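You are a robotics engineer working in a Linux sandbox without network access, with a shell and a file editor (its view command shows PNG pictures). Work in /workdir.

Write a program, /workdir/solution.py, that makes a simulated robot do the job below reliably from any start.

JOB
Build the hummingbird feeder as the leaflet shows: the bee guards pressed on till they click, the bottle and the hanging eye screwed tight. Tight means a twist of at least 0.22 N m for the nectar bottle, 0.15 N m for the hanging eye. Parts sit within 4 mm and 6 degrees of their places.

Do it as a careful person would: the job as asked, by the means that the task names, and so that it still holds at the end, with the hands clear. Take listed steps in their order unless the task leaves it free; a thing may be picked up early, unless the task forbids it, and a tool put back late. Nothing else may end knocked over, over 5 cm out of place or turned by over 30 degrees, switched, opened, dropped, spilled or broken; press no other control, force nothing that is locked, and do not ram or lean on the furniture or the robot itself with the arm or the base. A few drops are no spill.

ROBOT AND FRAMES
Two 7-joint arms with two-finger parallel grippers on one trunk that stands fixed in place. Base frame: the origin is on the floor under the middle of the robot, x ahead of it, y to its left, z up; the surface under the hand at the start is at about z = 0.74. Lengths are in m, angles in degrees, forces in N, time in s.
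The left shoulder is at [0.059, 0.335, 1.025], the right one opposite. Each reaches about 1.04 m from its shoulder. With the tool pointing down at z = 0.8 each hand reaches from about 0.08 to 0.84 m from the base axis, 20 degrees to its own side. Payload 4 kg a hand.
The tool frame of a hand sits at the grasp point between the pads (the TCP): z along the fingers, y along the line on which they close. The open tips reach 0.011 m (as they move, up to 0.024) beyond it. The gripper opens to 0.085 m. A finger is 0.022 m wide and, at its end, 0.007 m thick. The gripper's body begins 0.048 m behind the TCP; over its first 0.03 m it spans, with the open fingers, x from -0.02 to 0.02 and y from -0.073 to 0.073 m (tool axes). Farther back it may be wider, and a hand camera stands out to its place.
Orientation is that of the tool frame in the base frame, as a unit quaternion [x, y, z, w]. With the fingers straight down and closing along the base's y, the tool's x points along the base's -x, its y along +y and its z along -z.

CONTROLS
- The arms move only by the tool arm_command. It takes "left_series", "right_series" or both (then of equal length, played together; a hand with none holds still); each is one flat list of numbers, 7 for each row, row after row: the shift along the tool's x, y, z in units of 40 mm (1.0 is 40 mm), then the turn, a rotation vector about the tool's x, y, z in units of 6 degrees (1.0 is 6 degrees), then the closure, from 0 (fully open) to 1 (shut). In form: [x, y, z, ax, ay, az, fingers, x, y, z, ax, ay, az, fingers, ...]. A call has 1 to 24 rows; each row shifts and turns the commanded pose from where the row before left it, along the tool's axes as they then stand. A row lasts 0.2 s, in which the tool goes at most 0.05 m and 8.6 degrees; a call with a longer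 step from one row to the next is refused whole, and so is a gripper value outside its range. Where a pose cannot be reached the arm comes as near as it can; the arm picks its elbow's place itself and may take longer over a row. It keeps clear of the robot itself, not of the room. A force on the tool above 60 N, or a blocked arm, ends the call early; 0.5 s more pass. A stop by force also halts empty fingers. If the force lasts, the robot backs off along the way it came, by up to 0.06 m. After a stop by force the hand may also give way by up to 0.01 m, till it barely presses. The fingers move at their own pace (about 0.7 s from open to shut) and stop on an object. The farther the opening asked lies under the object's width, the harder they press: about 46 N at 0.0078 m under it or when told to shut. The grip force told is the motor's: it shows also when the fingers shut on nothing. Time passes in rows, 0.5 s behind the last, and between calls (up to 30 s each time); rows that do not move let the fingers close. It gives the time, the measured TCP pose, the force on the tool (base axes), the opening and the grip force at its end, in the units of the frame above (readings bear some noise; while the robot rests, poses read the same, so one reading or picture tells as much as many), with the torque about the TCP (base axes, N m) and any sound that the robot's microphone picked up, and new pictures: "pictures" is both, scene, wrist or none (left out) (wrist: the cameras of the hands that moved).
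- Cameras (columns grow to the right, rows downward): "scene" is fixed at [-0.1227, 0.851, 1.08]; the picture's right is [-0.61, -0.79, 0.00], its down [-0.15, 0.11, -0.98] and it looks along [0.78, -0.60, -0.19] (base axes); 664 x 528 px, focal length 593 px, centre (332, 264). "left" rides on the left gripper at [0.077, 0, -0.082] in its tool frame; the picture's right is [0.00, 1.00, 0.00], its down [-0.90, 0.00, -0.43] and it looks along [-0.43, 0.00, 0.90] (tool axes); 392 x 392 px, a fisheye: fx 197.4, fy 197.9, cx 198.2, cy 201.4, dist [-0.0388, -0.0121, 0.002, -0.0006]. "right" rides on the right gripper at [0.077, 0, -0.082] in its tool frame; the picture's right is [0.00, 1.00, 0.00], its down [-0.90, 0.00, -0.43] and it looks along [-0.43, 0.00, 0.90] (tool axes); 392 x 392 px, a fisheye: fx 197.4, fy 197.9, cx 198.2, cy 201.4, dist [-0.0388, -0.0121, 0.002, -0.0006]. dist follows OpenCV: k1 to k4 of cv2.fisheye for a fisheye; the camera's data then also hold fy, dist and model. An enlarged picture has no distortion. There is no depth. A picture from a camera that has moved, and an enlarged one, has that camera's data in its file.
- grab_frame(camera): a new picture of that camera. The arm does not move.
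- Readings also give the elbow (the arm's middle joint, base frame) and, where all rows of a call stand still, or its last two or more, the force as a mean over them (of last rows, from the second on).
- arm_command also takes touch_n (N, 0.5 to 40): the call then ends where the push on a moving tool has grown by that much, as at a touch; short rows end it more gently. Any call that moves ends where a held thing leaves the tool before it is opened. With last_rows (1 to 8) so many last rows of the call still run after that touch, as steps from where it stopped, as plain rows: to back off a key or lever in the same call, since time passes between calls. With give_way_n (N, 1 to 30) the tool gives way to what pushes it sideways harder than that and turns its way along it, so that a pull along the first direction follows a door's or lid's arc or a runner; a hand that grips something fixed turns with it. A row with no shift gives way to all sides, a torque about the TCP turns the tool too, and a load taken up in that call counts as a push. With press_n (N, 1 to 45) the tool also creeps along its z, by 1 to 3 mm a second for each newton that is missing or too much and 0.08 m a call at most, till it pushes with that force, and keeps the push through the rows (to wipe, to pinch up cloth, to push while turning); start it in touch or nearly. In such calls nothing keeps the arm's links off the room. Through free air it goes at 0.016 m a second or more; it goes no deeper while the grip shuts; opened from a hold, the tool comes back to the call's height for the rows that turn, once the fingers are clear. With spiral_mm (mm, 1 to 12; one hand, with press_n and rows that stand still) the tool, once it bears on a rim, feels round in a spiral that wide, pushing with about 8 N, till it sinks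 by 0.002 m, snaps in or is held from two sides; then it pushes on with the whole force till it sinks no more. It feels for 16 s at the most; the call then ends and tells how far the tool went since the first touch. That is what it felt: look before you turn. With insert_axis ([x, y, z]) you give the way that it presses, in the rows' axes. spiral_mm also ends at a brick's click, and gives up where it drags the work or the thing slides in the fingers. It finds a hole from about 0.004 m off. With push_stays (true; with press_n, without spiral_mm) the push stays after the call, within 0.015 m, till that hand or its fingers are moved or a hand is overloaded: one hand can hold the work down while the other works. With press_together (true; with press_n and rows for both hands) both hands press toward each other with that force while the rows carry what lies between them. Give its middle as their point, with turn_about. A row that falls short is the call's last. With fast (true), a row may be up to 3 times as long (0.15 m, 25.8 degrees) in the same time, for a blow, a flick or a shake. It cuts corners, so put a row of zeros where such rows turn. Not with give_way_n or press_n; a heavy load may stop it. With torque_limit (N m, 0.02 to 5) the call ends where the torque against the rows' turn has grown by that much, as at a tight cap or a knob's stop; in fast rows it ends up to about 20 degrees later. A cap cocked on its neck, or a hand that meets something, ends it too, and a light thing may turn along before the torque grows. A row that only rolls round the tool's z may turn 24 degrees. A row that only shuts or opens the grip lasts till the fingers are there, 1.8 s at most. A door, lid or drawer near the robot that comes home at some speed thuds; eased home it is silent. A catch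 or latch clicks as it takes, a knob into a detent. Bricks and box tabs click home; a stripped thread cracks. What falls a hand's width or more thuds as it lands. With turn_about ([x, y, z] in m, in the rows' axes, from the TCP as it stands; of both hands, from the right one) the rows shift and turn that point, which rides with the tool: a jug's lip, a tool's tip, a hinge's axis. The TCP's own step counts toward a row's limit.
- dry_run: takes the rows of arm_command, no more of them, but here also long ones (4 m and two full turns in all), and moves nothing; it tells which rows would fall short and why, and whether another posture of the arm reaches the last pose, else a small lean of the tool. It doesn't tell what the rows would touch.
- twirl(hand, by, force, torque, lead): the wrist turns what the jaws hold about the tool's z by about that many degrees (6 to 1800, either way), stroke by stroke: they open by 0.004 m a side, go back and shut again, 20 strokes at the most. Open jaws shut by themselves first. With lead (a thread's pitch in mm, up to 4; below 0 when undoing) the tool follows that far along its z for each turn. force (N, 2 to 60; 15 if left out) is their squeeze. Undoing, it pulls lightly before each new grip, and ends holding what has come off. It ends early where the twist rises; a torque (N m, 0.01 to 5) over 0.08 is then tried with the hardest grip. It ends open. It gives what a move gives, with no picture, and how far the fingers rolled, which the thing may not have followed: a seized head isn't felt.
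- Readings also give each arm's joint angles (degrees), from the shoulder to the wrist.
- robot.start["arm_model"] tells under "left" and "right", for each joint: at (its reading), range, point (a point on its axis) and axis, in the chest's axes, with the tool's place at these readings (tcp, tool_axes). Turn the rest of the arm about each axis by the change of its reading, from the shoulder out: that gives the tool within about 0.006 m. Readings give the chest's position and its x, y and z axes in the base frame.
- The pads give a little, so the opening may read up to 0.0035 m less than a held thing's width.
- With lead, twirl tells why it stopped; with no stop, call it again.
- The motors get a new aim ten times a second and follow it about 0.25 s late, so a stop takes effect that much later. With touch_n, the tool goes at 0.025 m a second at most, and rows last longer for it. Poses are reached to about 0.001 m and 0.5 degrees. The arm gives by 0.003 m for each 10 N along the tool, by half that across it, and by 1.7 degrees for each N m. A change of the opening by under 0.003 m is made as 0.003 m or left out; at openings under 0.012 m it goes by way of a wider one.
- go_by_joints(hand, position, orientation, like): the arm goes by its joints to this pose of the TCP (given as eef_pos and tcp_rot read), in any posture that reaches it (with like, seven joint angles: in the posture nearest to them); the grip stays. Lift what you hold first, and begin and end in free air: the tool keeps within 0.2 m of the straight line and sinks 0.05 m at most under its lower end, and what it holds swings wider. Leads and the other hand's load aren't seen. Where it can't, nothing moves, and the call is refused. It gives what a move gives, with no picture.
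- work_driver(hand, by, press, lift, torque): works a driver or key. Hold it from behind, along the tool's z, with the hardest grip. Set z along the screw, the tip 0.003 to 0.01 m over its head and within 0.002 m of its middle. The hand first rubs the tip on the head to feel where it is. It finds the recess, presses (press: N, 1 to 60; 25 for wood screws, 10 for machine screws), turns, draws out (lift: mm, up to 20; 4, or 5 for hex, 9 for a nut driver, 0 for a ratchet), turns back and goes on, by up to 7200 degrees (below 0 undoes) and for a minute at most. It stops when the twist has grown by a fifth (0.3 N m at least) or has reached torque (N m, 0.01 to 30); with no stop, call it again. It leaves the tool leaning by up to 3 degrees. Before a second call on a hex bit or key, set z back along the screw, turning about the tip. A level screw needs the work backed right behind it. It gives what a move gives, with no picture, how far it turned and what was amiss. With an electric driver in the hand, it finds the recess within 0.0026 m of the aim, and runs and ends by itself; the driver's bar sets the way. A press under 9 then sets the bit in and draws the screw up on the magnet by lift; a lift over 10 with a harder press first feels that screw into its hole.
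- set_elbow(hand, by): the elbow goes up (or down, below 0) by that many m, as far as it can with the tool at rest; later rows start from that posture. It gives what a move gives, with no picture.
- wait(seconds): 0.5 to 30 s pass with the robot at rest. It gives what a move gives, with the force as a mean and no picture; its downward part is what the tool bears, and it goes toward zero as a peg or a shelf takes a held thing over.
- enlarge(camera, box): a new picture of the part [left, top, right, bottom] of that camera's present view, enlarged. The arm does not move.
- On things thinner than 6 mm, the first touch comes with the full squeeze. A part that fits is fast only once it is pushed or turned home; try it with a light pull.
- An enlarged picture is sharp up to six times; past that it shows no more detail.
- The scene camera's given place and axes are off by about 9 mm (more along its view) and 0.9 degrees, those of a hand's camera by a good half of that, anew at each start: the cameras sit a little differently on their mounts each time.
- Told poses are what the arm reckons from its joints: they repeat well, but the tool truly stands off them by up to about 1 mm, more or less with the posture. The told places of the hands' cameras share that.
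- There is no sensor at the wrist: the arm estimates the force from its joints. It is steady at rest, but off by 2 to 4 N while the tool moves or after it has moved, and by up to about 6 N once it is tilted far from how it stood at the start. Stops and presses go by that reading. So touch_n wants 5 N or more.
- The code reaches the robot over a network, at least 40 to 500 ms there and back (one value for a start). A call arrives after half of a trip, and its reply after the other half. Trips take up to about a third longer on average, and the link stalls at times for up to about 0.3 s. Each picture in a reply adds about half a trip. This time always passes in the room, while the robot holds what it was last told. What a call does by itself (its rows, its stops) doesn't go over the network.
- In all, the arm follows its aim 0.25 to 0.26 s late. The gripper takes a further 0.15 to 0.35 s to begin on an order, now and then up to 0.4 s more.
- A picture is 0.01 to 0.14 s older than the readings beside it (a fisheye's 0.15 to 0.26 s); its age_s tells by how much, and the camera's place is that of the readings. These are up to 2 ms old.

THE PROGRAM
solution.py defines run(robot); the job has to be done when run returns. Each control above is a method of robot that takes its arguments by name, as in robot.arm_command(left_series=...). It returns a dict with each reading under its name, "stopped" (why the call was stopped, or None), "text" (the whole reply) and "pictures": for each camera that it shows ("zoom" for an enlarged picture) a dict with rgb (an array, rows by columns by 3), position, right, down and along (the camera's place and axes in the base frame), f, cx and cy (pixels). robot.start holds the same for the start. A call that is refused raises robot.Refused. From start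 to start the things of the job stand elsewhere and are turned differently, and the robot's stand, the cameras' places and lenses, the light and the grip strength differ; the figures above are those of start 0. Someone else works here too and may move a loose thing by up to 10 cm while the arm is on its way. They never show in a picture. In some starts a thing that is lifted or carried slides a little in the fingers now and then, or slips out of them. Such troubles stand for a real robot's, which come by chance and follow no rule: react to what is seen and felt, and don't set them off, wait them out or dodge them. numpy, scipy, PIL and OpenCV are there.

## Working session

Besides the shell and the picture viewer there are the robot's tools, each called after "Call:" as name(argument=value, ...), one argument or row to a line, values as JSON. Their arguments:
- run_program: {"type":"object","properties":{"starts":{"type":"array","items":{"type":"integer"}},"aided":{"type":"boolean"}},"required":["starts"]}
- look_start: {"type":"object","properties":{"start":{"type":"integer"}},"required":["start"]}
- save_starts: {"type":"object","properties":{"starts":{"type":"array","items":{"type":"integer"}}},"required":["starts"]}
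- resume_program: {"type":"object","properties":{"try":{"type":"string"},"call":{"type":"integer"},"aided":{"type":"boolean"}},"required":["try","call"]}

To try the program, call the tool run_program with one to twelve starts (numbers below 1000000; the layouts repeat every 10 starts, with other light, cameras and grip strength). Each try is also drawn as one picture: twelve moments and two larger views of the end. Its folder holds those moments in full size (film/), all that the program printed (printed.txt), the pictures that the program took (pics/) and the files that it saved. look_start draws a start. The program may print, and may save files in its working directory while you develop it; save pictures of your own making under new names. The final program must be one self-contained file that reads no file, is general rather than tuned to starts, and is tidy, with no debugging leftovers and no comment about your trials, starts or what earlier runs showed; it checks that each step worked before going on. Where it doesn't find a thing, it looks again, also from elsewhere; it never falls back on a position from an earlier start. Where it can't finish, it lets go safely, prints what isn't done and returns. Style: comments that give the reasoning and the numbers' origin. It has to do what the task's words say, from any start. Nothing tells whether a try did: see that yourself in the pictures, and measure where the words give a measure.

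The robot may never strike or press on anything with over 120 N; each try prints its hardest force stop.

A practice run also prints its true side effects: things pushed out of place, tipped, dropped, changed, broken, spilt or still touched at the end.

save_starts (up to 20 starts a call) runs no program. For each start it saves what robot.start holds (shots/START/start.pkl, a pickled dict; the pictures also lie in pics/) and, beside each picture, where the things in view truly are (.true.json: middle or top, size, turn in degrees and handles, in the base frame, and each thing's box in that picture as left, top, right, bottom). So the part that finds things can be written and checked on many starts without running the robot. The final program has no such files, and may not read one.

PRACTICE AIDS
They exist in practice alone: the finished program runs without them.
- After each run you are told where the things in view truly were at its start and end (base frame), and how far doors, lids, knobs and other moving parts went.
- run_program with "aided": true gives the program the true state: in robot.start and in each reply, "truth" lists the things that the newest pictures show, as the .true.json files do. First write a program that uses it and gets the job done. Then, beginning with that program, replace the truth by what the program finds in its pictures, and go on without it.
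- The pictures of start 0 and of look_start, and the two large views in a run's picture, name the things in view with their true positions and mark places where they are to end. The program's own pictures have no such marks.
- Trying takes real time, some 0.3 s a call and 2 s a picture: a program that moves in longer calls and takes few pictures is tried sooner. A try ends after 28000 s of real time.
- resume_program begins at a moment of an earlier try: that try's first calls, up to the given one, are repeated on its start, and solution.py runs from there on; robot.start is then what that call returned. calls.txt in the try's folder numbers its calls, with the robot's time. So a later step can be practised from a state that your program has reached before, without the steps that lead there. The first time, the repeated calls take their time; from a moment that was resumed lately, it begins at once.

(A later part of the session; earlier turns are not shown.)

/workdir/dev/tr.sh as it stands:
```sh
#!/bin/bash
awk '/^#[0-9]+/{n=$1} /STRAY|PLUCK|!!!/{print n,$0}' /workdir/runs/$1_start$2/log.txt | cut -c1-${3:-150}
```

```bash
cd /workdir; cat src/6_plan.py; cat dev/suffix.py dev/chaos.py
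```

```text
# ---------------------------------------------------------------- planning

HOVER = 0.06   # from this far over a grasp, the camera sees the part between the open fingers
LIFT = 0.036   # so high, the feeder passes over a flower that stands on its edge
FAR_TILTS = (32, 45, 55)   # leaning out so far, a hand reaches the back of the table


@dataclass
class Grasp:
    arm: Arm
    part: Part
    grip: Grip
    tool: Pose
    cost: float
    style: tuple = ()    # grasps of one style differ only by a turn about the part's axis
    goal: Pose = None    # where the part goes from there ...
    seat: Pose = None    # ... and, if that is on the feeder, the same in the base's frame

    @cached_property
    def hold(self):
        return self.tool.inverse() @ self.part.pose

    @property
    def tilt(self):
        return round(float(np.degrees(np.arctan2(self.tool.R[2, 0], -self.tool.R[2, 2]))))


def pads_at(contact, side, tilt, depth, width):
    """The tool's pose that centres the pads on the contact point, with their lowest corner so far under it."""
    R, slope, sign = aim(side, tilt), np.tan(np.radians(max(abs(tilt), 0.01))), np.copysign(1, tilt)
    # At the height of the contact a pad, 22 mm wide, reaches this far behind and ahead of its corner.
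    behind = depth * slope
    ahead = min(depth / slope, 0.022 * np.hypot(1, slope) - behind)
    corner = contact - UP * depth - level(side) * sign * (ahead - behind) / 2
    return Pose(corner + R @ [0.011 * sign, 0, -fingertip(width)], R)


def reach(tilt):
    """How far from its shoulder a hand works at ease on the table: 0.66 m, and more as its fingers tilt outward."""
    return 0.66 + Arm.HAND * np.sin(np.radians(tilt))


def withdrawn(tool, kind):
    """Where the fingers are clear of that kind of part: straight up, or back along themselves if they lie flat."""
    return tool + (UP * 0.04 if tool.lean > 140 else -tool.axis * (0.035 + kind.shape.radius / 2))


class Planner:
    """Chooses grasps, places and ways that the arms can reach and that keep clear of everything."""

    def __init__(self, room, fitter, helper):
        self.room, self.fitter, self.helper = room, fitter, helper   # the fitter is the arm that mounts the parts
        self.random, self.doubt = np.random.default_rng(0), 0
        self.detour = 0.4   # the cost of any grasp but the one that the hand hovers over
        self.home = None    # where the feeder belongs, while it is set aside

    def whim(self):
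        """A random cost that grows with each failure, so that the next try goes about it differently."""
        return min(0.3 * self.doubt, 1.2) * self.random.random()

    def crowding(self, *parts):
        """A function that tells the cost of how near the hand comes to things other than these parts."""
        tiers = [(cost, self.room.relief(margin, self.room.others(*parts)))
                 for margin, cost in ((0.012, 0), (0.005, 0.25), (0.0025, 1))]

        def cost(opening, *tools):
            points = np.vstack([tool(hand_points(opening)) for tool in tools])
            return next((cost for cost, relief in tiers if self.room.headroom(relief, points) > 0), np.inf)
        return cost

    def route(self, arm, end):
        """Poses that lead straight up, in an arch over everything on the way, and straight down to the end."""
        poses, cloud = arm.between(arm.goal, end), arm.cloud()
        # The margin exceeds half the step between the poses. The floor clears a lying bottle that was not seen.
        relief = np.maximum(self.room.relief(0.028, self.room.others(arm.load)), TABLE + 0.046)
        heights = np.array([pose.p[2] + max(0, 0.014 - self.room.headroom(relief, pose(cloud))) for pose in poses])
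        for _ in range(len(poses) ** 2):
            heights[1:-1] = np.maximum(heights[1:-1], (heights[:-2] + heights[2:]) / 2)
        poses = [Pose(pose.p * FLAT + UP * height, pose.R) for pose, height in zip(poses, heights)]
        return poses + [end] * int(heights[-1] > end.p[2] + MM)

    def raised(self, arm, pose):
        """The pose, raised as far as needed to keep the hand well clear."""
        relief = self.room.relief(0.03, self.room.others(arm.load))
        return pose + UP * max(0, 0.02 - self.room.headroom(relief, pose(arm.cloud())))

    def vantage(self, arm, point, distance):
        """An easy pose from which to look down on the point."""
        poses = [self.raised(arm, arm.viewpoint(point, arm.heading(point) + side, tilt, distance))
                 for side in (0, -40, 40) for tilt in (25, 5, 45)]
        return min(poses, key=lambda pose: arm.strain(pose) + self.whim())

    def grasps(self, arm, part, more_tilts):
        pose, floor = part.pose, part.floor
        if pose.lean < 20:
            grip = part.kind.carry if more_tilts and part.kind.carry else part.kind.upright
            grips, sides, tilts = [grip], pose.yaw + grip.first + np.arange(0, 360, grip.step), grip.tilts + more_tilts
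        else:
            # The fingers close across the axis and lean so that they end up leaning as much the other way.
            grips, tilts = part.kind.lying if pose.lean < 130 else [part.kind.inverted], (45, 57, 35, 20, 0, -15, -30)
            sides = azimuth(pose.axis) + np.arange(0, 360, 180 if pose.lean < 170 else 30)
        for grip, (k, side), (rank, tilt) in product(grips, enumerate(sides), enumerate(tilts)):
            # A ring is taken by its left and right wall in turn, which keeps the perch's spokes out of the way.
            contact = pose(UP * grip.at * MM) - (-1) ** k * grip.aside * MM * level(side - 90)
            square = pads_at(contact, side, tilt, min(grip.depth * MM, contact[2] - floor - 0.4 * MM), grip.width * MM)
            for bank in grip.banks:
                tool = square.turned(level(side) * bank, contact)
                elsewhere = not arm.goal.near(tool + UP * HOVER, 0.02, 10)
                cost = (0.15 * rank + grips.index(grip) + abs(bank) / 5 + arm.strain(tool, tool + UP * (HOVER + 0.01))
                        + elsewhere * (self.detour + self.whim()))
                if cost < np.inf:
                    yield Grasp(arm, part, grip, tool, cost, (tilt, bank, k % 2, grip))

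    def choose(self, arms, parts, onward, more_tilts=()):
        """The best grasp of one of these parts, counting the cost of the best goal that onward() gives for it."""
        options = [grasp for arm in arms for part in parts for grasp in self.grasps(arm, part, more_tilts)]
        crowding = {part: self.crowding(part) for part in parts}
        own = {part: self.room.relief(0.003, [part]) for part in parts}
        best, ahead = None, {}
        for grasp in sorted(options, key=lambda grasp: grasp.cost):
            if best and grasp.cost > best.cost:
                break
            points = hand_points(grasp.grip.wide)
            if self.room.headroom(own[grasp.part], grasp.tool(points[points[:, 2] < -0.047])) < 0:
                continue
            grasp.cost += crowding[grasp.part](grasp.grip.wide, grasp.tool)
            style = (grasp.arm, grasp.style)
            if grasp.cost < np.inf and style not in ahead:
                ahead[style] = onward(grasp, crowding[grasp.part], best.cost - grasp.cost if best else np.inf)
            grasp.cost += ahead.get(style, 0)
            if grasp.cost < (best.cost if best else np.inf):
                best = grasp
        return best if best and onward(best, crowding[best.part]) < np.inf else None

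    def next_move(self, parts):
        """Takes one of the parts to the feeder, or else to where that can be done."""
        upright = [part for part in parts if part.pose.lean < 20]
        ranked = sorted(parts, key=lambda part: apart(part.middle, self.fitter.shoulder) + 0.3 * self.whim())
        return self.choose([self.fitter], upright, self.onto_feeder) or self.relocation(ranked)

    def relocation(self, parts, arms=None):
        """Takes the first of the parts that either hand can take to a free place."""
        grasps = (self.choose(arms or [self.fitter, self.helper], [part], self.onto_table, FAR_TILTS) for part in parts)
        return next(filter(None, grasps), None)

    def clearance(self, parts):
        """The same, but by the fitter if it can: the helper would only put the part between the hands again."""
        return self.relocation(parts, [self.fitter]) or self.relocation(parts)

    def blockers(self, parts):
        """The loose parts that hem these in or, if they can be taken, that fill the space between the hands."""
        free = self.choose([self.fitter, self.helper], parts, lambda *_: 0, FAR_TILTS)
        places = np.array([[0.6, 0, 0]] if free else [part.middle for part in parts])
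        gaps = {other: np.linalg.norm((other.points[:, None] - places) * FLAT, axis=-1).min()
                for other in self.room.loose() if other not in parts}
        return sorted((other for other in gaps if gaps[other] < 0.1), key=lambda other: gaps[other] + 0.05 * self.whim())

    def pluck(self, part):
        """Takes a part to a free place just as it lies, from any side that lets the fingers down to its middle."""
        wide = round(2 * part.kind.shape.radius / MM) + 14
        if wide * MM > Arm.FULL_OPENING:
            return None
        grip, crowding = Grip(0, 0, wide - 6, wide, None, give=wide - 8), self.crowding(part)
        relief = np.maximum(self.room.relief(0.0025, self.room.others(part)) - 2 * MM, TABLE)
        points = np.vstack([hand_points(wide), hand_points(wide // 2)])
        for arm in (self.fitter, self.helper):
            options = []
            for side, tilt in product(range(0, 360, 15), (0, 15) + FAR_TILTS):
                tool = pads_at(part.middle, side, tilt, 0.008, wide / 2 * MM)
                rise = max(0, 0.5 * MM - self.room.headroom(relief, tool(points)))
                cost = rise / 0.002 + tilt / 40 + arm.strain(tool, tool + UP * (HOVER + 0.01)) + self.whim()
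                if rise < 0.007 and cost < np.inf:
                    options.append(Grasp(arm, part, grip, tool + UP * rise, cost))
            for grasp in sorted(options, key=lambda grasp: grasp.cost)[:3]:
                if self.onto_table(grasp, crowding) < np.inf:
                    return grasp
        return None

    def refuge(self, tool, point):
        """The shortest shift that takes the feeder, lifted by the tool, to a free place 35 mm clear of the point."""
        room, centre = self.room, self.room.one(BASE_KIND).pose.p
        heights, crowding = room.relief(0, room.loose()), self.crowding(*room.mounted(*KINDS))
        gap, lane, edge = (cv2.distanceTransform(np.uint8(mask), cv2.DIST_L2, 5) * room.CELL - RING_RADIUS
                           for mask in (heights < TABLE + MM, heights < TABLE + LIFT, room.top))
        places = room.grid(4).reshape(-1, 3)
        places = places[(gap[room.cells(places)] > 0.008) & (edge[room.cells(places)] > 0)]
        for place in sorted(places, key=lambda place: apart(place, centre)):
            end = tool + (place - centre) * FLAT
            if (apart(place, point) > RING_RADIUS + 0.035 and lane[room.cells(np.linspace(centre, place))].min() > 0
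                    and self.fitter.strain(end, end + UP * LIFT) < 0.9 and crowding(85, end) == 0):
                return end.p - tool.p
        raise Trouble('there is no free place for the feeder')

    def in_place(self, parts):
        return self.choose([self.fitter], parts, lambda *_: 0)

    def berth(self, distance=0.64):
        """Where the feeder stands once it is drawn to within that distance of the fitter's shoulder."""
        place = self.room.one(BASE_KIND).pose.p if self.home is None else self.home
        return place - level(self.fitter.heading(place)) * max(0, apart(place, self.fitter.shoulder) - distance)

    def off_berth(self, points):
        """How far the points lie outside the ring, where the feeder stands or is to stand."""
        places = np.linspace(self.room.one(BASE_KIND).pose.p, self.berth(), 4)
        return np.linalg.norm((points[:, None] - places) * FLAT, axis=-1).min(axis=1) - RING_RADIUS

    def in_berth(self, part):
        # The bottle can be taken from one direction only, and then wants room for a finger.
        return part.floor < TABLE + 0.005 and self.off_berth(part.points).min() < (0.03 if part.kind is BOTTLE_KIND else 0.01)

    def free_seats(self, kind):
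        """The places on the base that still want a part of that kind."""
        places = [POST_CIRCLE * level(72 * k) for k in range(5)] if kind.count == 5 else [np.zeros(3)]
        return [Pose(place + UP * kind.fitting.seat * MM) for place in places
                if all(apart(place, part.seat.p) > 0.02 for part in self.room.mounted(kind))]

    def onto_feeder(self, grasp, crowding, limit=np.inf):
        """Gives the grasp its best seat, and tells the cost of that if it is under the limit."""
        arm, kind, base = grasp.arm, grasp.part.kind, self.room.one(BASE_KIND).pose
        fitting, best = kind.fitting, limit
        low, high = (UP * (height - fitting.seat) * MM for height in (fitting.entered - 4, fitting.clear + 10))
        for place in self.free_seats(kind):
            # Spokes go in line with the posts, and a petal points outward; the other parts may face any way.
            for turn in range(0, 360, 72 if kind.shape.period == 72 else 15):
                seat = Pose(place.p, spin(UP * turn))
                tool = base @ seat @ grasp.hold.inverse()
                cost = arm.strain(tool + low, tool + high) + self.whim()
                if cost < best:
                    cost += crowding(fitting.release, tool + low)
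                if cost < best:
                    best, grasp.seat, grasp.goal = cost, seat, base @ seat
        return best if best < limit else np.inf

    def spots(self, arm, part):
        """The best free places on the table for that part, each with its cost."""
        room, radius = self.room, np.linalg.norm(part.kind.shape.corners * FLAT, axis=1).max()
        places = room.grid(12).reshape(-1, 3)
        gap, edge = (cv2.distanceTransform(np.uint8(mask), cv2.DIST_L2, 5)[room.cells(places)] * room.CELL - radius
                     for mask in (room.relief(0, room.others(part)) < TABLE + MM, room.top))
        from_fitter, from_helper, from_part = (np.linalg.norm((places - point) * FLAT, axis=1)
                                               for point in (self.fitter.shoulder, self.helper.shoulder, part.middle))
        good = ((gap > 0.015) & (edge > 0.04) & (self.off_berth(places) > radius + 0.04)
                & (from_part > 0.05 * (part.pose.lean < 20))
                & (from_fitter < reach(part.kind.upright.tilts[0] if part.pose.lean < 20 else 40)))
        tall = part.kind.shape.middle[2]   # a tall part is in the hand's way farther off, and rolls far if it falls
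        cost = (np.abs(from_fitter - 0.56) / 0.25 + from_part / 0.6
                + (ramp(-gap, -0.06 - tall, -0.015) + ramp(-edge, -0.11 - tall, -0.04)) * (1 + 25 * tall))
        if arm is self.fitter:   # the little space that both hands reach is kept free for handing parts over
            cost += 0.5 * (from_helper < 0.7) + np.maximum(from_fitter - 0.62, 0) / 0.1
        else:
            cost += np.maximum(from_helper - 0.62, 0) / 0.1
        spots = []
        for entry in sorted(zip(cost[good], places[good]), key=lambda entry: entry[0]):
            if len(spots) < 24 and all(apart(entry[1], place) > 0.045 for _, place in spots):
                spots.append(entry)
        return spots

    def righting(self, grip, pose, crowding):
        """The cost of standing a part up that lies at that pose. The helper would have to do it on the spot."""
        side, tilt = azimuth(-pose.axis), 45 if pose.lean < 95 else 57
        before = pads_at(pose(UP * grip.at * MM), side, tilt, grip.depth * MM, grip.width * MM)
        after = Pose(pose.p * FLAT + UP * TABLE, spin(swing(pose.axis, UP)) @ pose.R) @ pose.inverse() @ before
        for extra, arm, tools in ((0, self.fitter, [before]), (1, self.helper, [before, after])):
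            cost = arm.strain(before + UP * HOVER, *tools)
            if cost < np.inf:
                return extra + cost + crowding(grip.wide, *tools)
        return np.inf

    def onto_table(self, grasp, crowding, limit=np.inf):
        """Gives the grasp a goal on the table from which the fitter can go on, and tells the cost of that."""
        arm, part, best = grasp.arm, grasp.part, limit
        shape, axis = part.kind.shape, part.pose.axis
        lean = np.degrees(np.arctan2(-axis @ level(grasp.tool.yaw), axis[2]))
        lean = np.copysign(180, grasp.tilt) if abs(lean) > 170 else lean
        # A part on its head is righted in two goes. One that cannot be righted is laid so that it can be.
        ways = [(0, lean - np.copysign(85, lean) * (abs(lean) > 130))] + [(4, 0)] * int(20 < abs(lean) < 170)
        stances = []
        for (cost, turn), side in product(ways, range(0, 360, 20)):
            goal = shape.lying_as(aim(side, grasp.tilt - turn) @ grasp.hold.R, np.zeros(3), TABLE)
            tool = goal @ grasp.hold.inverse()
            # Where the fingertips end up lower than a small part, it is let go that little over the table.
            lift = max(0, TABLE + 0.0003 - tool(hand_points(grasp.grip.wide))[:, 2].min())
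            if lift < 0.008:
                stances.append((cost + lift / 0.004, goal + UP * lift, tool + UP * lift))
        near = self.room.relief(0.01, self.room.others(part))
        for (place_cost, place), (way_cost, goal, tool) in product(self.spots(arm, part), stances):
            goal, tool, cost = goal + place * FLAT, tool + place * FLAT, place_cost + way_cost + self.whim()
            if goal.lean < 20 and apart(place, self.fitter.shoulder) > reach(part.kind.upright.tilts[0]):
                continue
            if cost < best:
                cost += arm.strain(tool, tool + UP * HOVER, withdrawn(tool, part.kind))
            if cost < best and goal.lean > 20:
                cost += self.righting(part.kind.lying[0], goal, crowding)
            if cost < best:
                cost += crowding(grasp.grip.wide, tool, withdrawn(tool, part.kind))
            if cost < best and self.room.headroom(near, goal(shape.corners)) > -MM:
                best, grasp.seat, grasp.goal = cost, None, goal
        return best if best < limit else np.inf

    def anchor(self, arm, kind):
        """The best grasp of a mounted part of that kind by which to hold the whole feeder."""
        grip, centre, options = kind.anchor, self.room.one(BASE_KIND).pose.p, []
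        for part in self.room.mounted(kind):
            contact, crowding = part.pose(UP * grip.at * MM), self.crowding(part)
            sides = [azimuth(centre - contact)] if kind.count > 1 else arm.heading(centre) + np.arange(-60, 61, 12)
            for side, (rank, tilt) in product(sides, enumerate(grip.tilts)):
                tool = pads_at(contact, side, tilt, grip.depth * MM, grip.width * MM)
                tools = (tool, withdrawn(tool, kind))
                cost = (0.5 * rank + abs(nearest(side - arm.heading(centre), 0)) / 90 + arm.strain(*tools)
                        + crowding(grip.wide, *tools) + self.whim())
                options.append(Grasp(arm, part, grip, tool, cost))
        best = min(options, key=lambda grasp: grasp.cost)
        return best if best.cost < np.inf else None




# ======================= development logging (not part of the final program)
import sys as _sys, pickle as _pickle, traceback as _tb, time as _time
_LOG = open('log.txt', 'w')
_REC = open('fits.pkl', 'wb')
_S = dict(n=0, truth=[], clock=0, cpu=_time.process_time())
def _say(*a): print(*a, file=_LOG, flush=True)
def _chain(skip=2):
    names = [f.name for f in _tb.extract_stack()[:-skip]]
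    names = names[names.index('build') + 1:] if 'build' in names else names[-3:]
    return '>'.join(n for n in names if n not in ('play', 'call', '_call', '<listcomp>', '_fit', 'picture', '_wrapped'))
def _f(x, k=1, d=1): return ','.join(f'{v * k:.{d}f}' for v in np.ravel(x))
_ocall = Link.call
def _call(self, control, **a):
    cpu = _time.process_time() - _S['cpu']
    try:
        r = _ocall(self, control, **a)
    except Trouble as e:
        _say('REFUSED', _chain(), e); raise
    _S['n'] += 1
    if r.get('truth'): _S['truth'] = r['truth']
    slow = f' cpu={cpu:.1f}' if cpu > 1 else ''
    if 'clock' in r:
        h = a.get('hand') or ('left' if 'left_series' in a else 'right'); o = 'left' if h == 'right' else 'right'
        _S['clock'] = r['clock']
        extra = [l[:110] for l in r['text'].split('\n') if not l.startswith(('clock', 'left_', 'right_', 'chest')) and 'joints allow' not in l and 'stops so far' not in l and 'as much as was asked' not in l]
        R = Rotation.from_quat(r[h + '_tcp_rot']).as_matrix()
        other = f" | oF={_f(r[o + '_wrist_force'])} oT={_f(r[o + '_torque'], 1, 2)} ow={r[o + '_opening'] * 1e3:.1f}" if r[o + '_finger_force'] > 4 else ''
        _say(f"#{_S['n']} [{r['clock']:.0f}] {_chain()} {h[0]} n={len(a.get(h + '_series', [])) // 7} p={_f(r[h + '_eef_pos'], 1e3)} yaw={azimuth(R[:, 0]):.0f} tilt={np.degrees(np.arctan2(R[2, 0], -R[2, 2])):.1f} F={_f(r[h + '_wrist_force'])} T={_f(r[h + '_torque'], 1, 2)} w={r[h + '_opening'] * 1e3:.1f} gf={r[h + '_finger_force']:.0f} q={_f(r[h + '_joint angles'], 1, 0)}{other}{slow}",
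             'TOUCH' if r['stopped'] and 'as much as' in r['stopped'] else '', extra or '')
    elif control == 'dry_run':
        if 'fall short' in r['text']: _say(f"#{_S['n']} {_chain()} DRY {r['text'][:260]!r}")
    elif slow: _say(f"#{_S['n']} {_chain()} {control}{slow}")
    for p in r.get('pictures', {}).values():
        p['n'] = _S['n']; p['truth'] = r.get('truth')
    _S['cpu'] = _time.process_time()
    return r
Link.call = _call
_NAMES = {id(v): k for k, v in list(globals().items()) if isinstance(v, Shape)}
_TRUE = {'BASE': 'feeder base', 'POSTS': 'feeder base', 'NECK': 'feeder base', 'STUD': 'nectar bottle', 'RING': 'perch ring', 'GASKET': 'gasket', 'FLOWER': 'feeder flower', 'GUARD': 'bee guard', 'CAP': 'nectar bottle', 'BOTTLE': 'nectar bottle', 'MOAT': 'ant moat', 'EYE': 'hanging eye', 'CROWN': 'hanging eye'}
def _near(name, point, truth):
    T = [t for t in truth or [] if t['name'] == name]
    return min(T, key=lambda t: apart(t['centre'], point)) if T else None
_oview = View.__init__
def _vinit(self, picture, tool, opening, mount, gains=1):
    _oview(self, picture, tool, opening, mount, gains); self.gains_ = gains
View.__init__ = _vinit
_ofit = fit
def _fit(view, shape, guess, reach, *a, **k):
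    f = _ofit(view, shape, guess, reach, *a, **k)
    ch = _chain()
    name = _NAMES[id(shape)]
    _pickle.dump(dict(n=view.picture.get('n'), chain=ch, shape=name, guess=(guess.p, guess.R), pose=(f.pose.p, f.pose.R), reach=reach, args=a, kw=k, support=f.support, seen=f.seen,
                      tool=(view.tool.p, view.tool.R), opening=view.opening, eye=view.eye, axes=view.axes, gains=view.gains_, hidden=np.packbits(view.hidden > 0) if 'recognise' not in ch else None, truth=view.picture.get('truth') if 'recognise' not in ch else None), _REC)
    if 'recognise' not in ch:
        _REC.flush()
        c = f.pose(shape.middle); t = _near(_TRUE.get(name), c, view.picture.get('truth'))
        tr = f" TRUE d={_f(c - t['centre'], 1e3)} z={t['centre'][2]} tilt={t['tilt']} dyaw={nearest(f.pose.yaw - t['yaw'] + 18, 0, 72):.0f}" if t else ''
        _say(f"   fit@{view.picture.get('n')} {ch.split('>')[-1]} {name} s={f.support:.2f} n={f.seen} c={_f(c, 1e3)} lean={f.pose.lean:.0f} yaw={f.pose.yaw:.1f} moved={_f(f.pose.p - guess.p, 1e3)}{' fish' if view.lens is not None else ''}{tr}")
    return f
fit = _fit
def _wrap(cls, name, after):
    old = getattr(cls, name)
    def _wrapped(self, *a, **k):
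        r = old(self, *a, **k); after(self, r, *a); return r
    setattr(cls, name, _wrapped)
def _parts(room): return ' '.join(f"{p.kind.name.split()[-1][:3]}({_f(p.middle[:2], 1e3, 0)}{'' if p.pose.lean < 20 else '/%.0f' % p.pose.lean}{'' if p.floor < TABLE + 0.005 else '^'})" for p in room.loose())
_wrap(Hands, 'calibrate', lambda s, r, arm: _say('   MOUNT', arm.name, _f(arm.mount * [1e3, 1e3, 1e3, 1, 1, 1], 1, 2), 'gains', _f(arm.gains, 1, 2)))
_wrap(Hands, 'survey', lambda s, r: _say('   PARTS', len(s.room.parts), _parts(s.room)))
_wrap(Hands, 'recover', lambda s, r: _say('   PARTS', len(s.room.parts), _parts(s.room)))
_wrap(Planner, 'choose', lambda s, g, *a: g and _say(f"   plan {g.arm.name[0]} {g.part.kind.name} at {_f(g.part.middle, 1e3, 0)} style={g.style[:3]} side={g.tool.yaw:.0f} cost={g.cost:.2f} -> {'seat' if g.seat else 'table'} {_f(g.goal.p, 1e3, 0) if g.goal else ''}"))
_wrap(Hands, 'stray', lambda s, r, kind: _say('   STRAY', kind.name, None if r is None else _f(r, 1e3), 'TRUE', r is not None and (lambda t: t and (t['centre'], t['tilt']))(min([t for t in _S['truth'] if t['name'].endswith(kind.name)] or [None], key=lambda t: t and np.linalg.norm(t['centre'] - r)))))
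_wrap(Planner, 'pluck', lambda s, g, part: _say('   PLUCK', g and f'{g.arm.name} side={g.tool.yaw:.0f} tilt={g.tilt} z={g.tool.p[2]:.3f} cost={g.cost:.2f} -> {_f(g.goal.p, 1e3, 0)}'))
_oprint = print
def print(*a, **k):
    _oprint(*a, **k)
    if 'file' not in k: _oprint(f"!!! [{_S['clock']:.0f}]", *a, file=_LOG, flush=True)
def _state(job):
    P = lambda x: None if x is None else (x.p, x.R)
    return dict(doubt=job.plan.doubt, home=job.plan.home, parts=[(p.kind.name, P(p.pose), p.sharpness, P(p.seat), p.wound, p.done) for p in job.room.parts], wood=np.packbits(job.room.wood), paper=np.packbits(job.room.paper),
                arms={a.name: (a.mount, a.asked, P(a.goal), a.gains) for a in (job.left, job.right)})
def _step(name):
    old = getattr(Job, name)
    def step(self):
        _say(f"=== {name} after call {_S['n']} at {_S['clock']:.0f} s")
        _pickle.dump(_state(self), open(f"state_{_S['n']:04d}_{name}.pkl", 'wb'))
        return old(self)
    step.__name__ = name
    setattr(Job, name, step)
for _n in ('fit_ring', 'fit_gasket', 'fit_flower', 'fit_guard', 'fit_bottle', 'fit_moat', 'fit_eye'): _step(_n)
_orun = run
def run(robot):
    try:
        _orun(robot)
    except Exception:
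        _say(_tb.format_exc()); raise
    finally:
        _REC.flush()

# ---- dev only: lets go of a carried part on the way, to exercise the recovery
import zlib as _z
_CH = dict(rng=None, count={})
_PDROP = {'perch ring': 0.55, 'gasket': 0.25, 'flower': 0.08, 'bee guard': 0.1, 'nectar bottle': 0.4, 'ant moat': 0.2, 'hanging eye': 0.45}
_ogo = Hands.go
def _go(self, arm, end):
    if _CH['rng'] is None:
        _CH['rng'] = np.random.default_rng(_z.crc32(self.link.robot.start['pictures']['left']['rgb'].tobytes()))
    rng, part = _CH['rng'], arm.load
    if part and part.seat is None and apart(arm.goal.p, end.p) > 0.06 and 'recover' not in _chain():
        name = part.kind.name
        if _CH['count'].get(name, 0) < (2 if part.kind.count > 1 else 1) and rng.random() < _PDROP[name]:
            way = self.plan.route(arm, end)
            if arm.reaches(way):
                _CH['count'][name] = _CH['count'].get(name, 0) + 1
                rows = arm.rows(way); k = int(rng.integers(1, len(rows)))
                units = [0.04] * 3 + [6] * 3
                shut, wide = 1 - arm.asked / arm.FULL_OPENING, max(0, 1 - (arm.opening + 0.008) / arm.FULL_OPENING)
                rows = rows[:k + 3] + [np.zeros(6)] * 2
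                flat = [[round(float(x), 6) for x in (*(row / units), shut if i < k else wide)] for i, row in enumerate(rows)]
                cut = max(0, len(flat) - 24)
                for some in filter(None, (flat[:cut], flat[cut:])):
                    self.link.call('arm_command', **{f'{arm.name}_series': sum(some, [])})
                arm.goal = arm.pose; arm.asked = arm.opening
                self.link.call('wait', seconds=1.5)
                before = [t['centre'] for t in _S['truth']]
                self.link.call('grab_frame', camera='scene')
                T = [t for t in _S['truth'] if t['name'].endswith(name)]
                T = sorted(T, key=lambda t: apart(t['centre'], arm.pose.p))[:2]
                raise Trouble(f"CHAOS {k}/{len(arm.rows(way))} hand {apart(arm.pose.p, self.base.pose.p):.3f} from base; " + '; '.join(f"{t['centre']} tilt {t['tilt']} r={apart(t['centre'], self.base.pose.p):.3f}" for t in T))
    return _ogo(self, arm, end)
_go.__name__ = 'go'
Hands.go = _go
Job.PATIENCE = 7
```

```bash
cd /workdir; ls runs | tail -15; dev/tr.sh 023 93 200 | head -30; cat dev/lg.sh
```

```text
020_start85
021_start91
022_start82
023_start100
023_start101
023_start102
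023_start103
023_start92
023_start93
023_start94
023_start95
023_start96
023_start97
023_start98
023_start99
#76 !!! [116] perch ring: CHAOS 21/42 hand 0.219 from base; [0.626, 0.025, 0.816] tilt 16 r=0.226
#87    STRAY nectar bottle None TRUE False
#241 !!! [327] flower: the right hand was held up
#247 !!! [338] flower: the right hand was held up
#253 !!! [348] flower: the right hand was held up
#259 !!! [359] flower: the right hand was held up
#265 !!! [370] flower: the right hand was held up
#271 !!! [381] flower: the right hand was held up
#277 !!! [392] flower: the right hand was held up
#280 !!! [398] Not done: flower, bee guard, nectar bottle, ant moat, hanging eye
#!/bin/bash
# lg.sh run start from to : log lines between call numbers
awk -v a=$3 -v b=$4 '{ if (match($0,/^#[0-9]+/)) n=substr($0,2,RLENGTH-1)+0; else if (match($0,/fit@[0-9]+/)) n=substr($0,RSTART+4,RLENGTH-4)+0; if (n>=a && n<=b) print }' /workdir/runs/$1_start$2/log.txt | sed -E 's/ q=[-0-9,]+//; s/fit_[a-z]+>//; s/step>//; s/put_on>//; s/screw_on>//; s/fetch>//; s/>travel>go>glide/>GO/; s/ T=[-0-9.]+,[-0-9.]+,/ Tz=/; s/ oT=[-0-9.]+,[-0-9.]+,/ oTz=/' | cut -c1-${5:-200}
```

```bash
cd /workdir; awk '{ if (match($0,/^#[0-9]+/)) n=substr($0,2,RLENGTH-1)+0; if (n>=195 && n<=248) print }' runs/023_start93/log.txt | grep -v "fit@" | cut -c1-260
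```

```text
#198 [269] step>fit_flower>put_on>fetch>take>travel>_go>go>glide l n=10 p=628.6,96.6,830.2 yaw=29 tilt=27.9 F=0.5,0.1,-0.6 T=0.18,0.11,0.04 w=44.8 gf=0 q=52,49,30,87,5,35,-66  
   plan l flower at 635,100,747 style=(28, 0, 0) side=30 cost=0.50 -> seat 656,254,770
#201 [274] step>fit_flower>put_on>fetch>take>pick_up>close>feel l n=13 p=629.0,97.4,770.1 yaw=30 tilt=27.9 F=0.0,-1.1,-2.7 T=0.44,0.09,0.05 w=44.5 gf=0 q=51,55,29,88,3,29,-68  
#202 [275] step>fit_flower>put_on>fetch>take>pick_up>close>grip l n=1 p=629.1,97.3,770.1 yaw=30 tilt=27.9 F=0.0,-1.1,-2.8 T=0.45,0.10,0.06 w=30.4 gf=20 q=51,55,29,88,3,29,-68  
#204 [279] step>fit_flower>put_on>line_up>travel>_go>go>glide l n=17 p=640.7,278.9,833.4 yaw=-56 tilt=27.7 F=1.6,-0.3,-0.4 T=0.01,0.38,-0.18 w=30.4 gf=18 q=-33,52,-43,92,14,33,51  
#208 [282] step>fit_flower>put_on>insert>glide l n=4 p=651.9,259.5,829.0 yaw=-57 tilt=28.2 F=-0.3,-0.5,1.3 T=0.21,0.14,0.01 w=30.4 gf=18 q=-30,52,-42,90,15,32,50  
#209 [283] step>fit_flower>put_on>insert>glide l n=2 p=652.1,259.8,826.6 yaw=-57 tilt=28.2 F=0.7,-0.5,1.0 T=0.18,0.16,-0.07 w=30.4 gf=18 q=-30,53,-42,90,15,31,50  
#210 [284] step>fit_flower>put_on>insert>glide l n=2 p=651.7,259.8,825.6 yaw=-57 tilt=28.2 F=1.4,-0.4,1.4 T=0.13,0.30,-0.07 w=30.4 gf=18 q=-30,53,-42,90,15,31,50  
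#211 [287] step>fit_flower>put_on>insert>feel l n=8 p=651.5,260.1,799.0 yaw=-57 tilt=28.2 F=1.2,2.0,0.6 T=-0.24,0.32,-0.19 w=30.4 gf=18 q=-29,55,-41,91,16,28,50 TOUCH 
#212 [288] step>fit_flower>let_go>relax l n=1 p=651.7,260.2,799.0 yaw=-57 tilt=28.2 F=1.3,1.7,0.2 T=-0.20,0.30,-0.16 w=30.4 gf=17 q=-29,55,-41,91,16,28,50  
#213 [289] step>fit_flower>let_go>grip l n=1 p=651.8,260.2,799.0 yaw=-57 tilt=28.2 F=1.4,1.9,-0.1 T=-0.23,0.31,-0.18 w=37.8 gf=0 q=-29,55,-41,91,16,28,50  
#214 [290] step>fit_flower>let_go>glide l n=2 p=652.2,260.4,839.3 yaw=-56 tilt=28.2 F=-1.4,0.0,-0.3 T=0.04,-0.09,0.08 w=37.8 gf=0 q=-30,52,-43,90,14,33,50  
=== fit_flower after call 216 at 290 s
   plan l flower at 740,-104,747 style=(20, 0, 1) side=-24 cost=2.02 -> seat 708,269,770
#218 [295] step>fit_flower>put_on>fetch>take>travel>_go>go>glide l n=11 p=733.2,-102.2,829.6 yaw=-24 tilt=19.8 F=1.5,-2.2,0.4 T=0.42,0.19,-0.01 w=44.8 gf=0 q=32,68,-6,34,11,59,-14  
   plan l flower at 739,-105,747 style=(20, 0, 1) side=-24 cost=1.62 -> seat 708,269,770
#221 [299] step>fit_flower>put_on>fetch>take>pick_up>close>feel l n=13 p=733.5,-100.6,769.6 yaw=-24 tilt=20.3 F=1.7,-0.4,0.4 T=0.06,0.34,0.05 w=44.8 gf=0 q=32,71,-6,38,11,51,-15  
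#222 [301] step>fit_flower>put_on>fetch>take>pick_up>close>grip l n=1 p=733.5,-100.7,770.1 yaw=-23 tilt=20.2 F=1.8,-0.4,0.0 T=0.05,0.32,0.05 w=30.4 gf=20 q=32,71,-6,38,11,51,-15  
#224 [305] step>fit_flower>put_on>line_up>travel>_go>go>glide l n=15 p=690.3,247.2,832.2 yaw=52 tilt=20.0 F=1.5,0.7,-0.2 T=0.10,0.35,-0.06 w=30.4 gf=20 q=25,51,18,73,6,50,-70  
#228 [308] step>fit_flower>put_on>insert>glide l n=4 p=703.7,263.0,828.9 yaw=51 tilt=20.1 F=2.1,-1.0,0.6 T=0.28,0.33,0.06 w=30.4 gf=19 q=23,52,17,71,6,49,-68  
#229 [309] step>fit_flower>put_on>insert>glide l n=2 p=704.0,263.0,826.7 yaw=51 tilt=20.1 F=1.9,-1.6,-0.1 T=0.32,0.40,0.08 w=30.4 gf=20 q=23,52,17,71,6,49,-68  
#230 [310] step>fit_flower>put_on>insert>glide l n=2 p=703.3,264.4,826.1 yaw=51 tilt=20.1 F=1.9,-1.2,0.7 T=0.31,0.37,0.05 w=30.4 gf=20 q=23,52,17,71,6,49,-68  
#231 [312] step>fit_flower>put_on>insert>feel l n=8 p=703.9,264.2,800.4 yaw=51 tilt=20.1 F=1.2,-1.3,0.4 T=0.28,0.28,0.03 w=30.4 gf=20 q=23,54,17,72,6,46,-68 TOUCH 
#232 [313] step>fit_flower>let_go>relax l n=1 p=704.0,264.2,800.4 yaw=51 tilt=20.1 F=1.2,-1.2,0.1 T=0.27,0.29,0.02 w=30.4 gf=20 q=23,54,17,72,6,46,-68  
#233 [315] step>fit_flower>let_go>grip l n=1 p=704.0,264.2,800.4 yaw=51 tilt=20.1 F=1.4,-1.2,-0.2 T=0.29,0.29,0.01 w=37.8 gf=0 q=23,54,17,72,6,46,-68  
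#234 [316] step>fit_flower>let_go>glide l n=2 p=704.7,263.5,840.7 yaw=51 tilt=20.1 F=1.3,-0.7,-0.2 T=0.45,0.35,0.14 w=37.8 gf=0 q=23,51,18,70,6,51,-67  
=== fit_flower after call 236 at 316 s
   plan r flower at 796,-202,747 style=(28, 0, 0) side=42 cost=1.72 -> table 565,-25,740
#238 [321] step>fit_flower>put_on>fetch>take>travel>park>_go>go>glide l n=13 p=399.7,560.6,1000.7 yaw=20 tilt=0.2 F=1.8,2.3,0.6 T=-0.18,0.29,0.05 w=37.8 gf=0 q=-29,16,7,96,-2,68,16  
#240 [326] step>fit_flower>put_on>fetch>take>travel>_go>go>glide r n=16 p=791.4,-210.1,815.5 yaw=42 tilt=28.0 F=-0.1,0.7,-2.9 T=0.00,-0.26,-0.06 w=44.5 gf=0 q=-22,75,-69,63,63,51,8  
#241 [327] step>fit_flower>put_on>fetch>take>travel>_go>go>glide>relax r n=1 p=791.9,-213.6,802.2 yaw=42 tilt=28.6 F=0.4,1.2,-2.7 T=-0.08,-0.19,0.04 w=44.5 gf=0 q=-22,76,-68,64,64,49,7  
!!! [327] flower: the right hand was held up
#243 [331] recover>overlook>travel>park>_go>go>glide r n=16 p=398.6,-562.2,984.0 yaw=-20 tilt=0.6 F=2.8,2.9,-1.1 T=-0.38,0.40,-0.14 w=44.5 gf=0 q=-81,36,-75,97,36,75,-21  
#244 [332] recover>overlook>travel>park>_go>go>glide>relax r n=1 p=397.4,-563.9,967.3 yaw=-20 tilt=1.0 F=1.8,-0.6,-2.5 T=-0.05,0.38,0.09 w=44.5 gf=0 q=-81,37,-74,99,38,72,-22  
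   PARTS 16 gua(475,326) moa(562,91) gua(730,-155) eye(672,-125/105) gua(529,-105) flo(796,-202) gua(605,-187) gua(600,-255) bot(669,-69/90)
=== fit_flower after call 244 at 332 s
   plan r flower at 796,-202,747 style=(28, 0, 0) side=-30 cost=1.87 -> table 565,-25,740
#246 [337] step>fit_flower>put_on>fetch>take>travel>_go>go>glide r n=16 p=789.8,-202.6,816.1 yaw=-30 tilt=28.5 F=1.0,0.1,-2.0 T=-0.27,-0.08,-0.01 w=44.5 gf=0 q=3,65,-40,59,70,60,-83  
#247 [338] step>fit_flower>put_on>fetch>take>travel>_go>go>glide>relax r n=1 p=790.1,-206.1,802.8 yaw=-30 tilt=29.0 F=1.1,1.6,-0.6 T=-0.42,0.03,-0.18 w=44.5 gf=0 q=3,66,-38,61,71,58,-85  
!!! [338] flower: the right hand was held up
```

```bash
cd /workdir; grep -E "^#[0-9]+ \[[0-9]+\] \S+ r n=" runs/023_start93/log.txt | sed -E 's/step>//; s/put_on>//; s/travel>_go>go>/GO/' | cut -c1-230 | head -30; grep -n "chaos\|CHAOS" runs/023_start93/log.txt | head
```

```text
#2 [17] begin>survey>jump r n=0 p=499.6,-199.6,1040.0 yaw=0 tilt=25.1 F=0.1,1.2,-1.4 T=-0.35,-0.13,0.00 w=85.1 gf=0 q=15,6,-9,106,15,45,-32  
#17 [27] begin>survey>calibrate>_go>go>glide r n=14 p=566.2,-326.7,908.5 yaw=-85 tilt=-0.2 F=0.7,1.1,-1.5 T=-0.22,0.17,-0.04 w=85.1 gf=0 q=5,34,8,86,-5,60,-81  
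#20 [30] begin>survey>calibrate>_go>go>glide r n=7 p=511.2,-279.9,798.9 yaw=-85 tilt=0.5 F=-1.5,1.6,0.2 T=-0.40,-0.11,0.17 w=85.1 gf=0 q=12,38,7,104,-7,38,-85  
#23 [36] begin>survey>calibrate>_go>go>glide r n=24 p=514.6,-302.5,810.6 yaw=81 tilt=0.1 F=1.9,-0.3,-1.4 T=0.00,0.20,0.06 w=85.1 gf=0 q=-22,44,-39,102,36,47,46  
#24 [37] begin>survey>calibrate>_go>go>glide r n=4 p=514.5,-304.3,800.6 yaw=96 tilt=0.2 F=-0.8,-0.7,-0.2 T=-0.03,-0.15,-0.02 w=85.1 gf=0 q=-23,46,-42,102,40,47,58  
#27 [40] begin>survey>calibrate>_go>go>glide r n=6 p=439.3,-259.5,908.0 yaw=96 tilt=0.2 F=0.9,-0.9,-0.3 T=-0.04,0.13,-0.13 w=85.1 gf=0 q=-26,29,-52,109,28,55,57  
#30 [45] begin>survey>travel>park>_go>go>glide r n=18 p=399.2,-559.9,1001.0 yaw=-20 tilt=0.0 F=0.6,1.6,0.9 T=-0.43,0.04,-0.09 w=85.1 gf=0 q=-51,18,-22,95,7,68,6  
#55 [81] fit_ring>make_room>relocate>take>GOglide r n=22 p=588.2,204.8,826.2 yaw=30 tilt=31.8 F=-0.9,0.9,-3.7 T=-0.09,-0.48,-0.01 w=50.6 gf=0 q=43,55,-12,71,40,29,-49  
#58 [86] fit_ring>make_room>relocate>take>pick_up>close>feel r n=13 p=590.9,204.6,768.5 yaw=30 tilt=31.8 F=-0.8,0.5,-0.7 T=-0.07,-0.40,0.02 w=50.6 gf=0 q=45,60,-8,72,42,23,-53  
#59 [87] fit_ring>make_room>relocate>take>pick_up>close>grip r n=1 p=590.7,204.3,769.2 yaw=30 tilt=32.2 F=-0.3,1.2,-0.3 T=-0.10,-0.32,-0.16 w=20.5 gf=16 q=46,60,-7,72,43,22,-54  
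#61 [90] fit_ring>make_room>relocate>set_down>GOglide r n=10 p=591.4,-25.5,785.8 yaw=20 tilt=32.4 F=0.2,2.1,-1.9 T=-0.34,-0.33,-0.11 w=20.5 gf=15 q=43,46,15,106,45,-3,-60  
#62 [92] fit_ring>make_room>relocate>set_down>feel r n=6 p=591.8,-26.5,769.0 yaw=20 tilt=32.1 F=-0.2,-0.5,-3.3 T=0.18,-0.38,0.08 w=20.5 gf=15 q=44,48,17,106,43,-6,-60 TOUCH 
#63 [93] fit_ring>make_room>relocate>set_down>let_go>relax r n=1 p=591.9,-26.6,768.9 yaw=20 tilt=32.1 F=-0.3,-0.5,-3.2 T=0.18,-0.38,0.09 w=20.5 gf=15 q=44,48,17,106,43,-6,-60  
#64 [95] fit_ring>make_room>relocate>set_down>let_go>grip r n=1 p=591.9,-26.6,769.0 yaw=20 tilt=32.1 F=-0.3,-0.5,-3.3 T=0.18,-0.39,0.09 w=49.6 gf=0 q=44,48,17,106,43,-6,-60  
#65 [96] fit_ring>make_room>relocate>set_down>let_go>glide r n=2 p=593.1,-26.7,809.4 yaw=20 tilt=32.1 F=-0.8,1.3,-2.6 T=-0.32,-0.50,-0.25 w=49.6 gf=0 q=39,42,9,106,45,2,-59  
#67 [100] fit_ring>make_room>relocate>take>GOglide r n=11 p=765.8,21.6,832.8 yaw=71 tilt=45.1 F=2.2,2.0,-0.3 T=-0.34,0.01,0.02 w=79.7 gf=0 q=-9,85,-80,54,53,47,39  
#70 [102] fit_ring>make_room>relocate>take>pick_up>close>GOglide r n=2 p=762.7,22.3,833.5 yaw=71 tilt=45.0 F=1.0,2.3,-3.7 T=0.15,-0.26,-0.04 w=79.7 gf=0 q=-9,84,-80,55,54,46,37  
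#71 [105] fit_ring>make_room>relocate>take>pick_up>close>feel r n=13 p=762.4,22.1,772.6 yaw=70 tilt=45.1 F=0.1,2.5,-1.4 T=-0.19,-0.16,-0.10 w=79.7 gf=0 q=-9,89,-77,56,55,41,39  
#72 [107] fit_ring>make_room>relocate>take>pick_up>close>grip r n=1 p=762.3,22.3,772.6 yaw=70 tilt=45.0 F=-0.4,2.6,-1.6 T=-0.14,-0.24,-0.18 w=57.6 gf=40 q=-9,89,-77,56,55,41,39  
#74 [109] fit_ring>make_room>relocate>set_down>travel>_go r n=2 p=762.2,22.6,831.6 yaw=70 tilt=44.9 F=1.8,3.1,-3.5 T=-0.09,-0.10,-0.06 w=57.6 gf=40 q=-9,84,-79,56,54,45,36  
#75 [114] fit_ring>make_room>relocate>set_down>travel>_go r n=24 p=624.9,35.0,856.3 yaw=-81 tilt=-45.4 F=-3.3,1.6,20.9 T=-0.21,0.64,0.17 w=73.9 gf=20 q=-7,70,-55,63,6,53,-100  
#76 [116] fit_ring>make_room>relocate>set_down>travel>_go r n=0 p=623.8,35.0,854.4 yaw=-81 tilt=-45.2 F=-5.0,1.8,20.1 T=-0.38,0.57,0.07 w=74.9 gf=19 q=-7,70,-54,63,6,54,-100  
#78 [118] recover>free>let_go>relax r n=1 p=628.4,33.8,853.4 yaw=-80 tilt=-44.8 F=3.1,2.2,19.5 T=-0.40,0.01,0.25 w=77.1 gf=1 q=-7,70,-54,64,6,52,-100  
#79 [121] recover>free>let_go>grip r n=1 p=629.0,36.0,859.9 yaw=-80 tilt=-44.6 F=2.7,3.4,3.8 T=-0.23,-0.03,0.12 w=81.6 gf=1 q=-7,69,-54,64,6,52,-99  
#80 [123] recover>free>let_go>glide r n=3 p=633.1,-18.6,889.0 yaw=-81 tilt=-44.8 F=0.8,2.4,-2.0 T=-0.18,0.05,0.08 w=79.4 gf=0 q=-12,66,-54,63,4,58,-98  
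#81 [124] recover>free>let_go>glide>relax r n=1 p=633.1,-21.8,872.3 yaw=-81 tilt=-44.7 F=-0.4,1.8,-0.3 T=-0.23,0.01,0.02 w=79.7 gf=0 q=-13,68,-54,65,5,57,-96  
#83 [128] recover>overlook>travel>park>_go>go>glide r n=17 p=398.4,-562.1,984.4 yaw=-20 tilt=0.4 F=0.5,3.0,-0.5 T=-0.46,0.07,0.04 w=79.7 gf=0 q=-80,36,-75,96,37,76,-22  
#84 [129] recover>overlook>travel>park>_go>go>glide>relax r n=1 p=397.0,-563.5,968.7 yaw=-20 tilt=0.9 F=-0.4,1.2,-2.2 T=-0.25,-0.13,0.25 w=79.7 gf=0 q=-80,37,-74,99,38,73,-23  
#240 [326] fit_flower>fetch>take>GOglide r n=16 p=791.4,-210.1,815.5 yaw=42 tilt=28.0 F=-0.1,0.7,-2.9 T=0.00,-0.26,-0.06 w=44.5 gf=0 q=-22,75,-69,63,63,51,8  
#241 [327] fit_flower>fetch>take>GOglide>relax r n=1 p=791.9,-213.6,802.2 yaw=42 tilt=28.6 F=0.4,1.2,-2.7 T=-0.08,-0.19,0.04 w=44.5 gf=0 q=-22,76,-68,64,64,49,7  
95:!!! [116] perch ring: CHAOS 21/42 hand 0.219 from base; [0.626, 0.025, 0.816] tilt 16 r=0.226
```

```bash
cd /workdir; dev/tr.sh 023 92 160 | head -12; grep -n "===" runs/023_start92/log.txt | tail -12
```

```text
#60 !!! [91] perch ring: stopped in row 4 (left hand): the held thing left the tool; the commanded pose is now the measured one
#91 !!! [141] perch ring: CHAOS 3/18 hand 0.331 from base; [0.695, 0.55, 0.747] tilt 0 r=0.298
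#147 !!! [217] gasket: CHAOS 4/15 hand 0.089 from base; [0.592, 0.263, 0.758] tilt 55 r=0.105
#166    STRAY gasket 588.4,262.5,744.0 TRUE ([0.592, 0.263, 0.758], 55)
#166    PLUCK None
#179 !!! [256] gasket: the gasket that fell is still missing
#197    STRAY gasket 604.8,259.7,751.0 TRUE ([0.606, 0.261, 0.743], 0)
#197    PLUCK left side=15 tilt=0 z=0.767 cost=0.18 -> 595,545,742
#212 !!! [298] gasket: the fingers missed the gasket
#230    STRAY gasket 604.6,265.3,745.0 TRUE ([0.605, 0.265, 0.743], 0)
#602 !!! [828] ant moat: stopped in row 5 (left hand): the held thing left the tool; the commanded pose is now the measured one
#631 !!! [866] ant moat: the feeder is not where it was
416:=== fit_guard after call 428 at 584 s
439:=== fit_guard after call 451 at 614 s
460:=== fit_guard after call 472 at 639 s
492:=== fit_guard after call 505 at 679 s
515:=== fit_bottle after call 528 at 708 s
579:=== fit_moat after call 592 at 809 s
595:=== fit_moat after call 610 at 836 s
625:=== fit_moat after call 641 at 873 s
643:=== fit_moat after call 660 at 903 s
656:=== fit_moat after call 673 at 918 s
669:=== fit_moat after call 686 at 930 s
682:=== fit_moat after call 699 at 942 s
```

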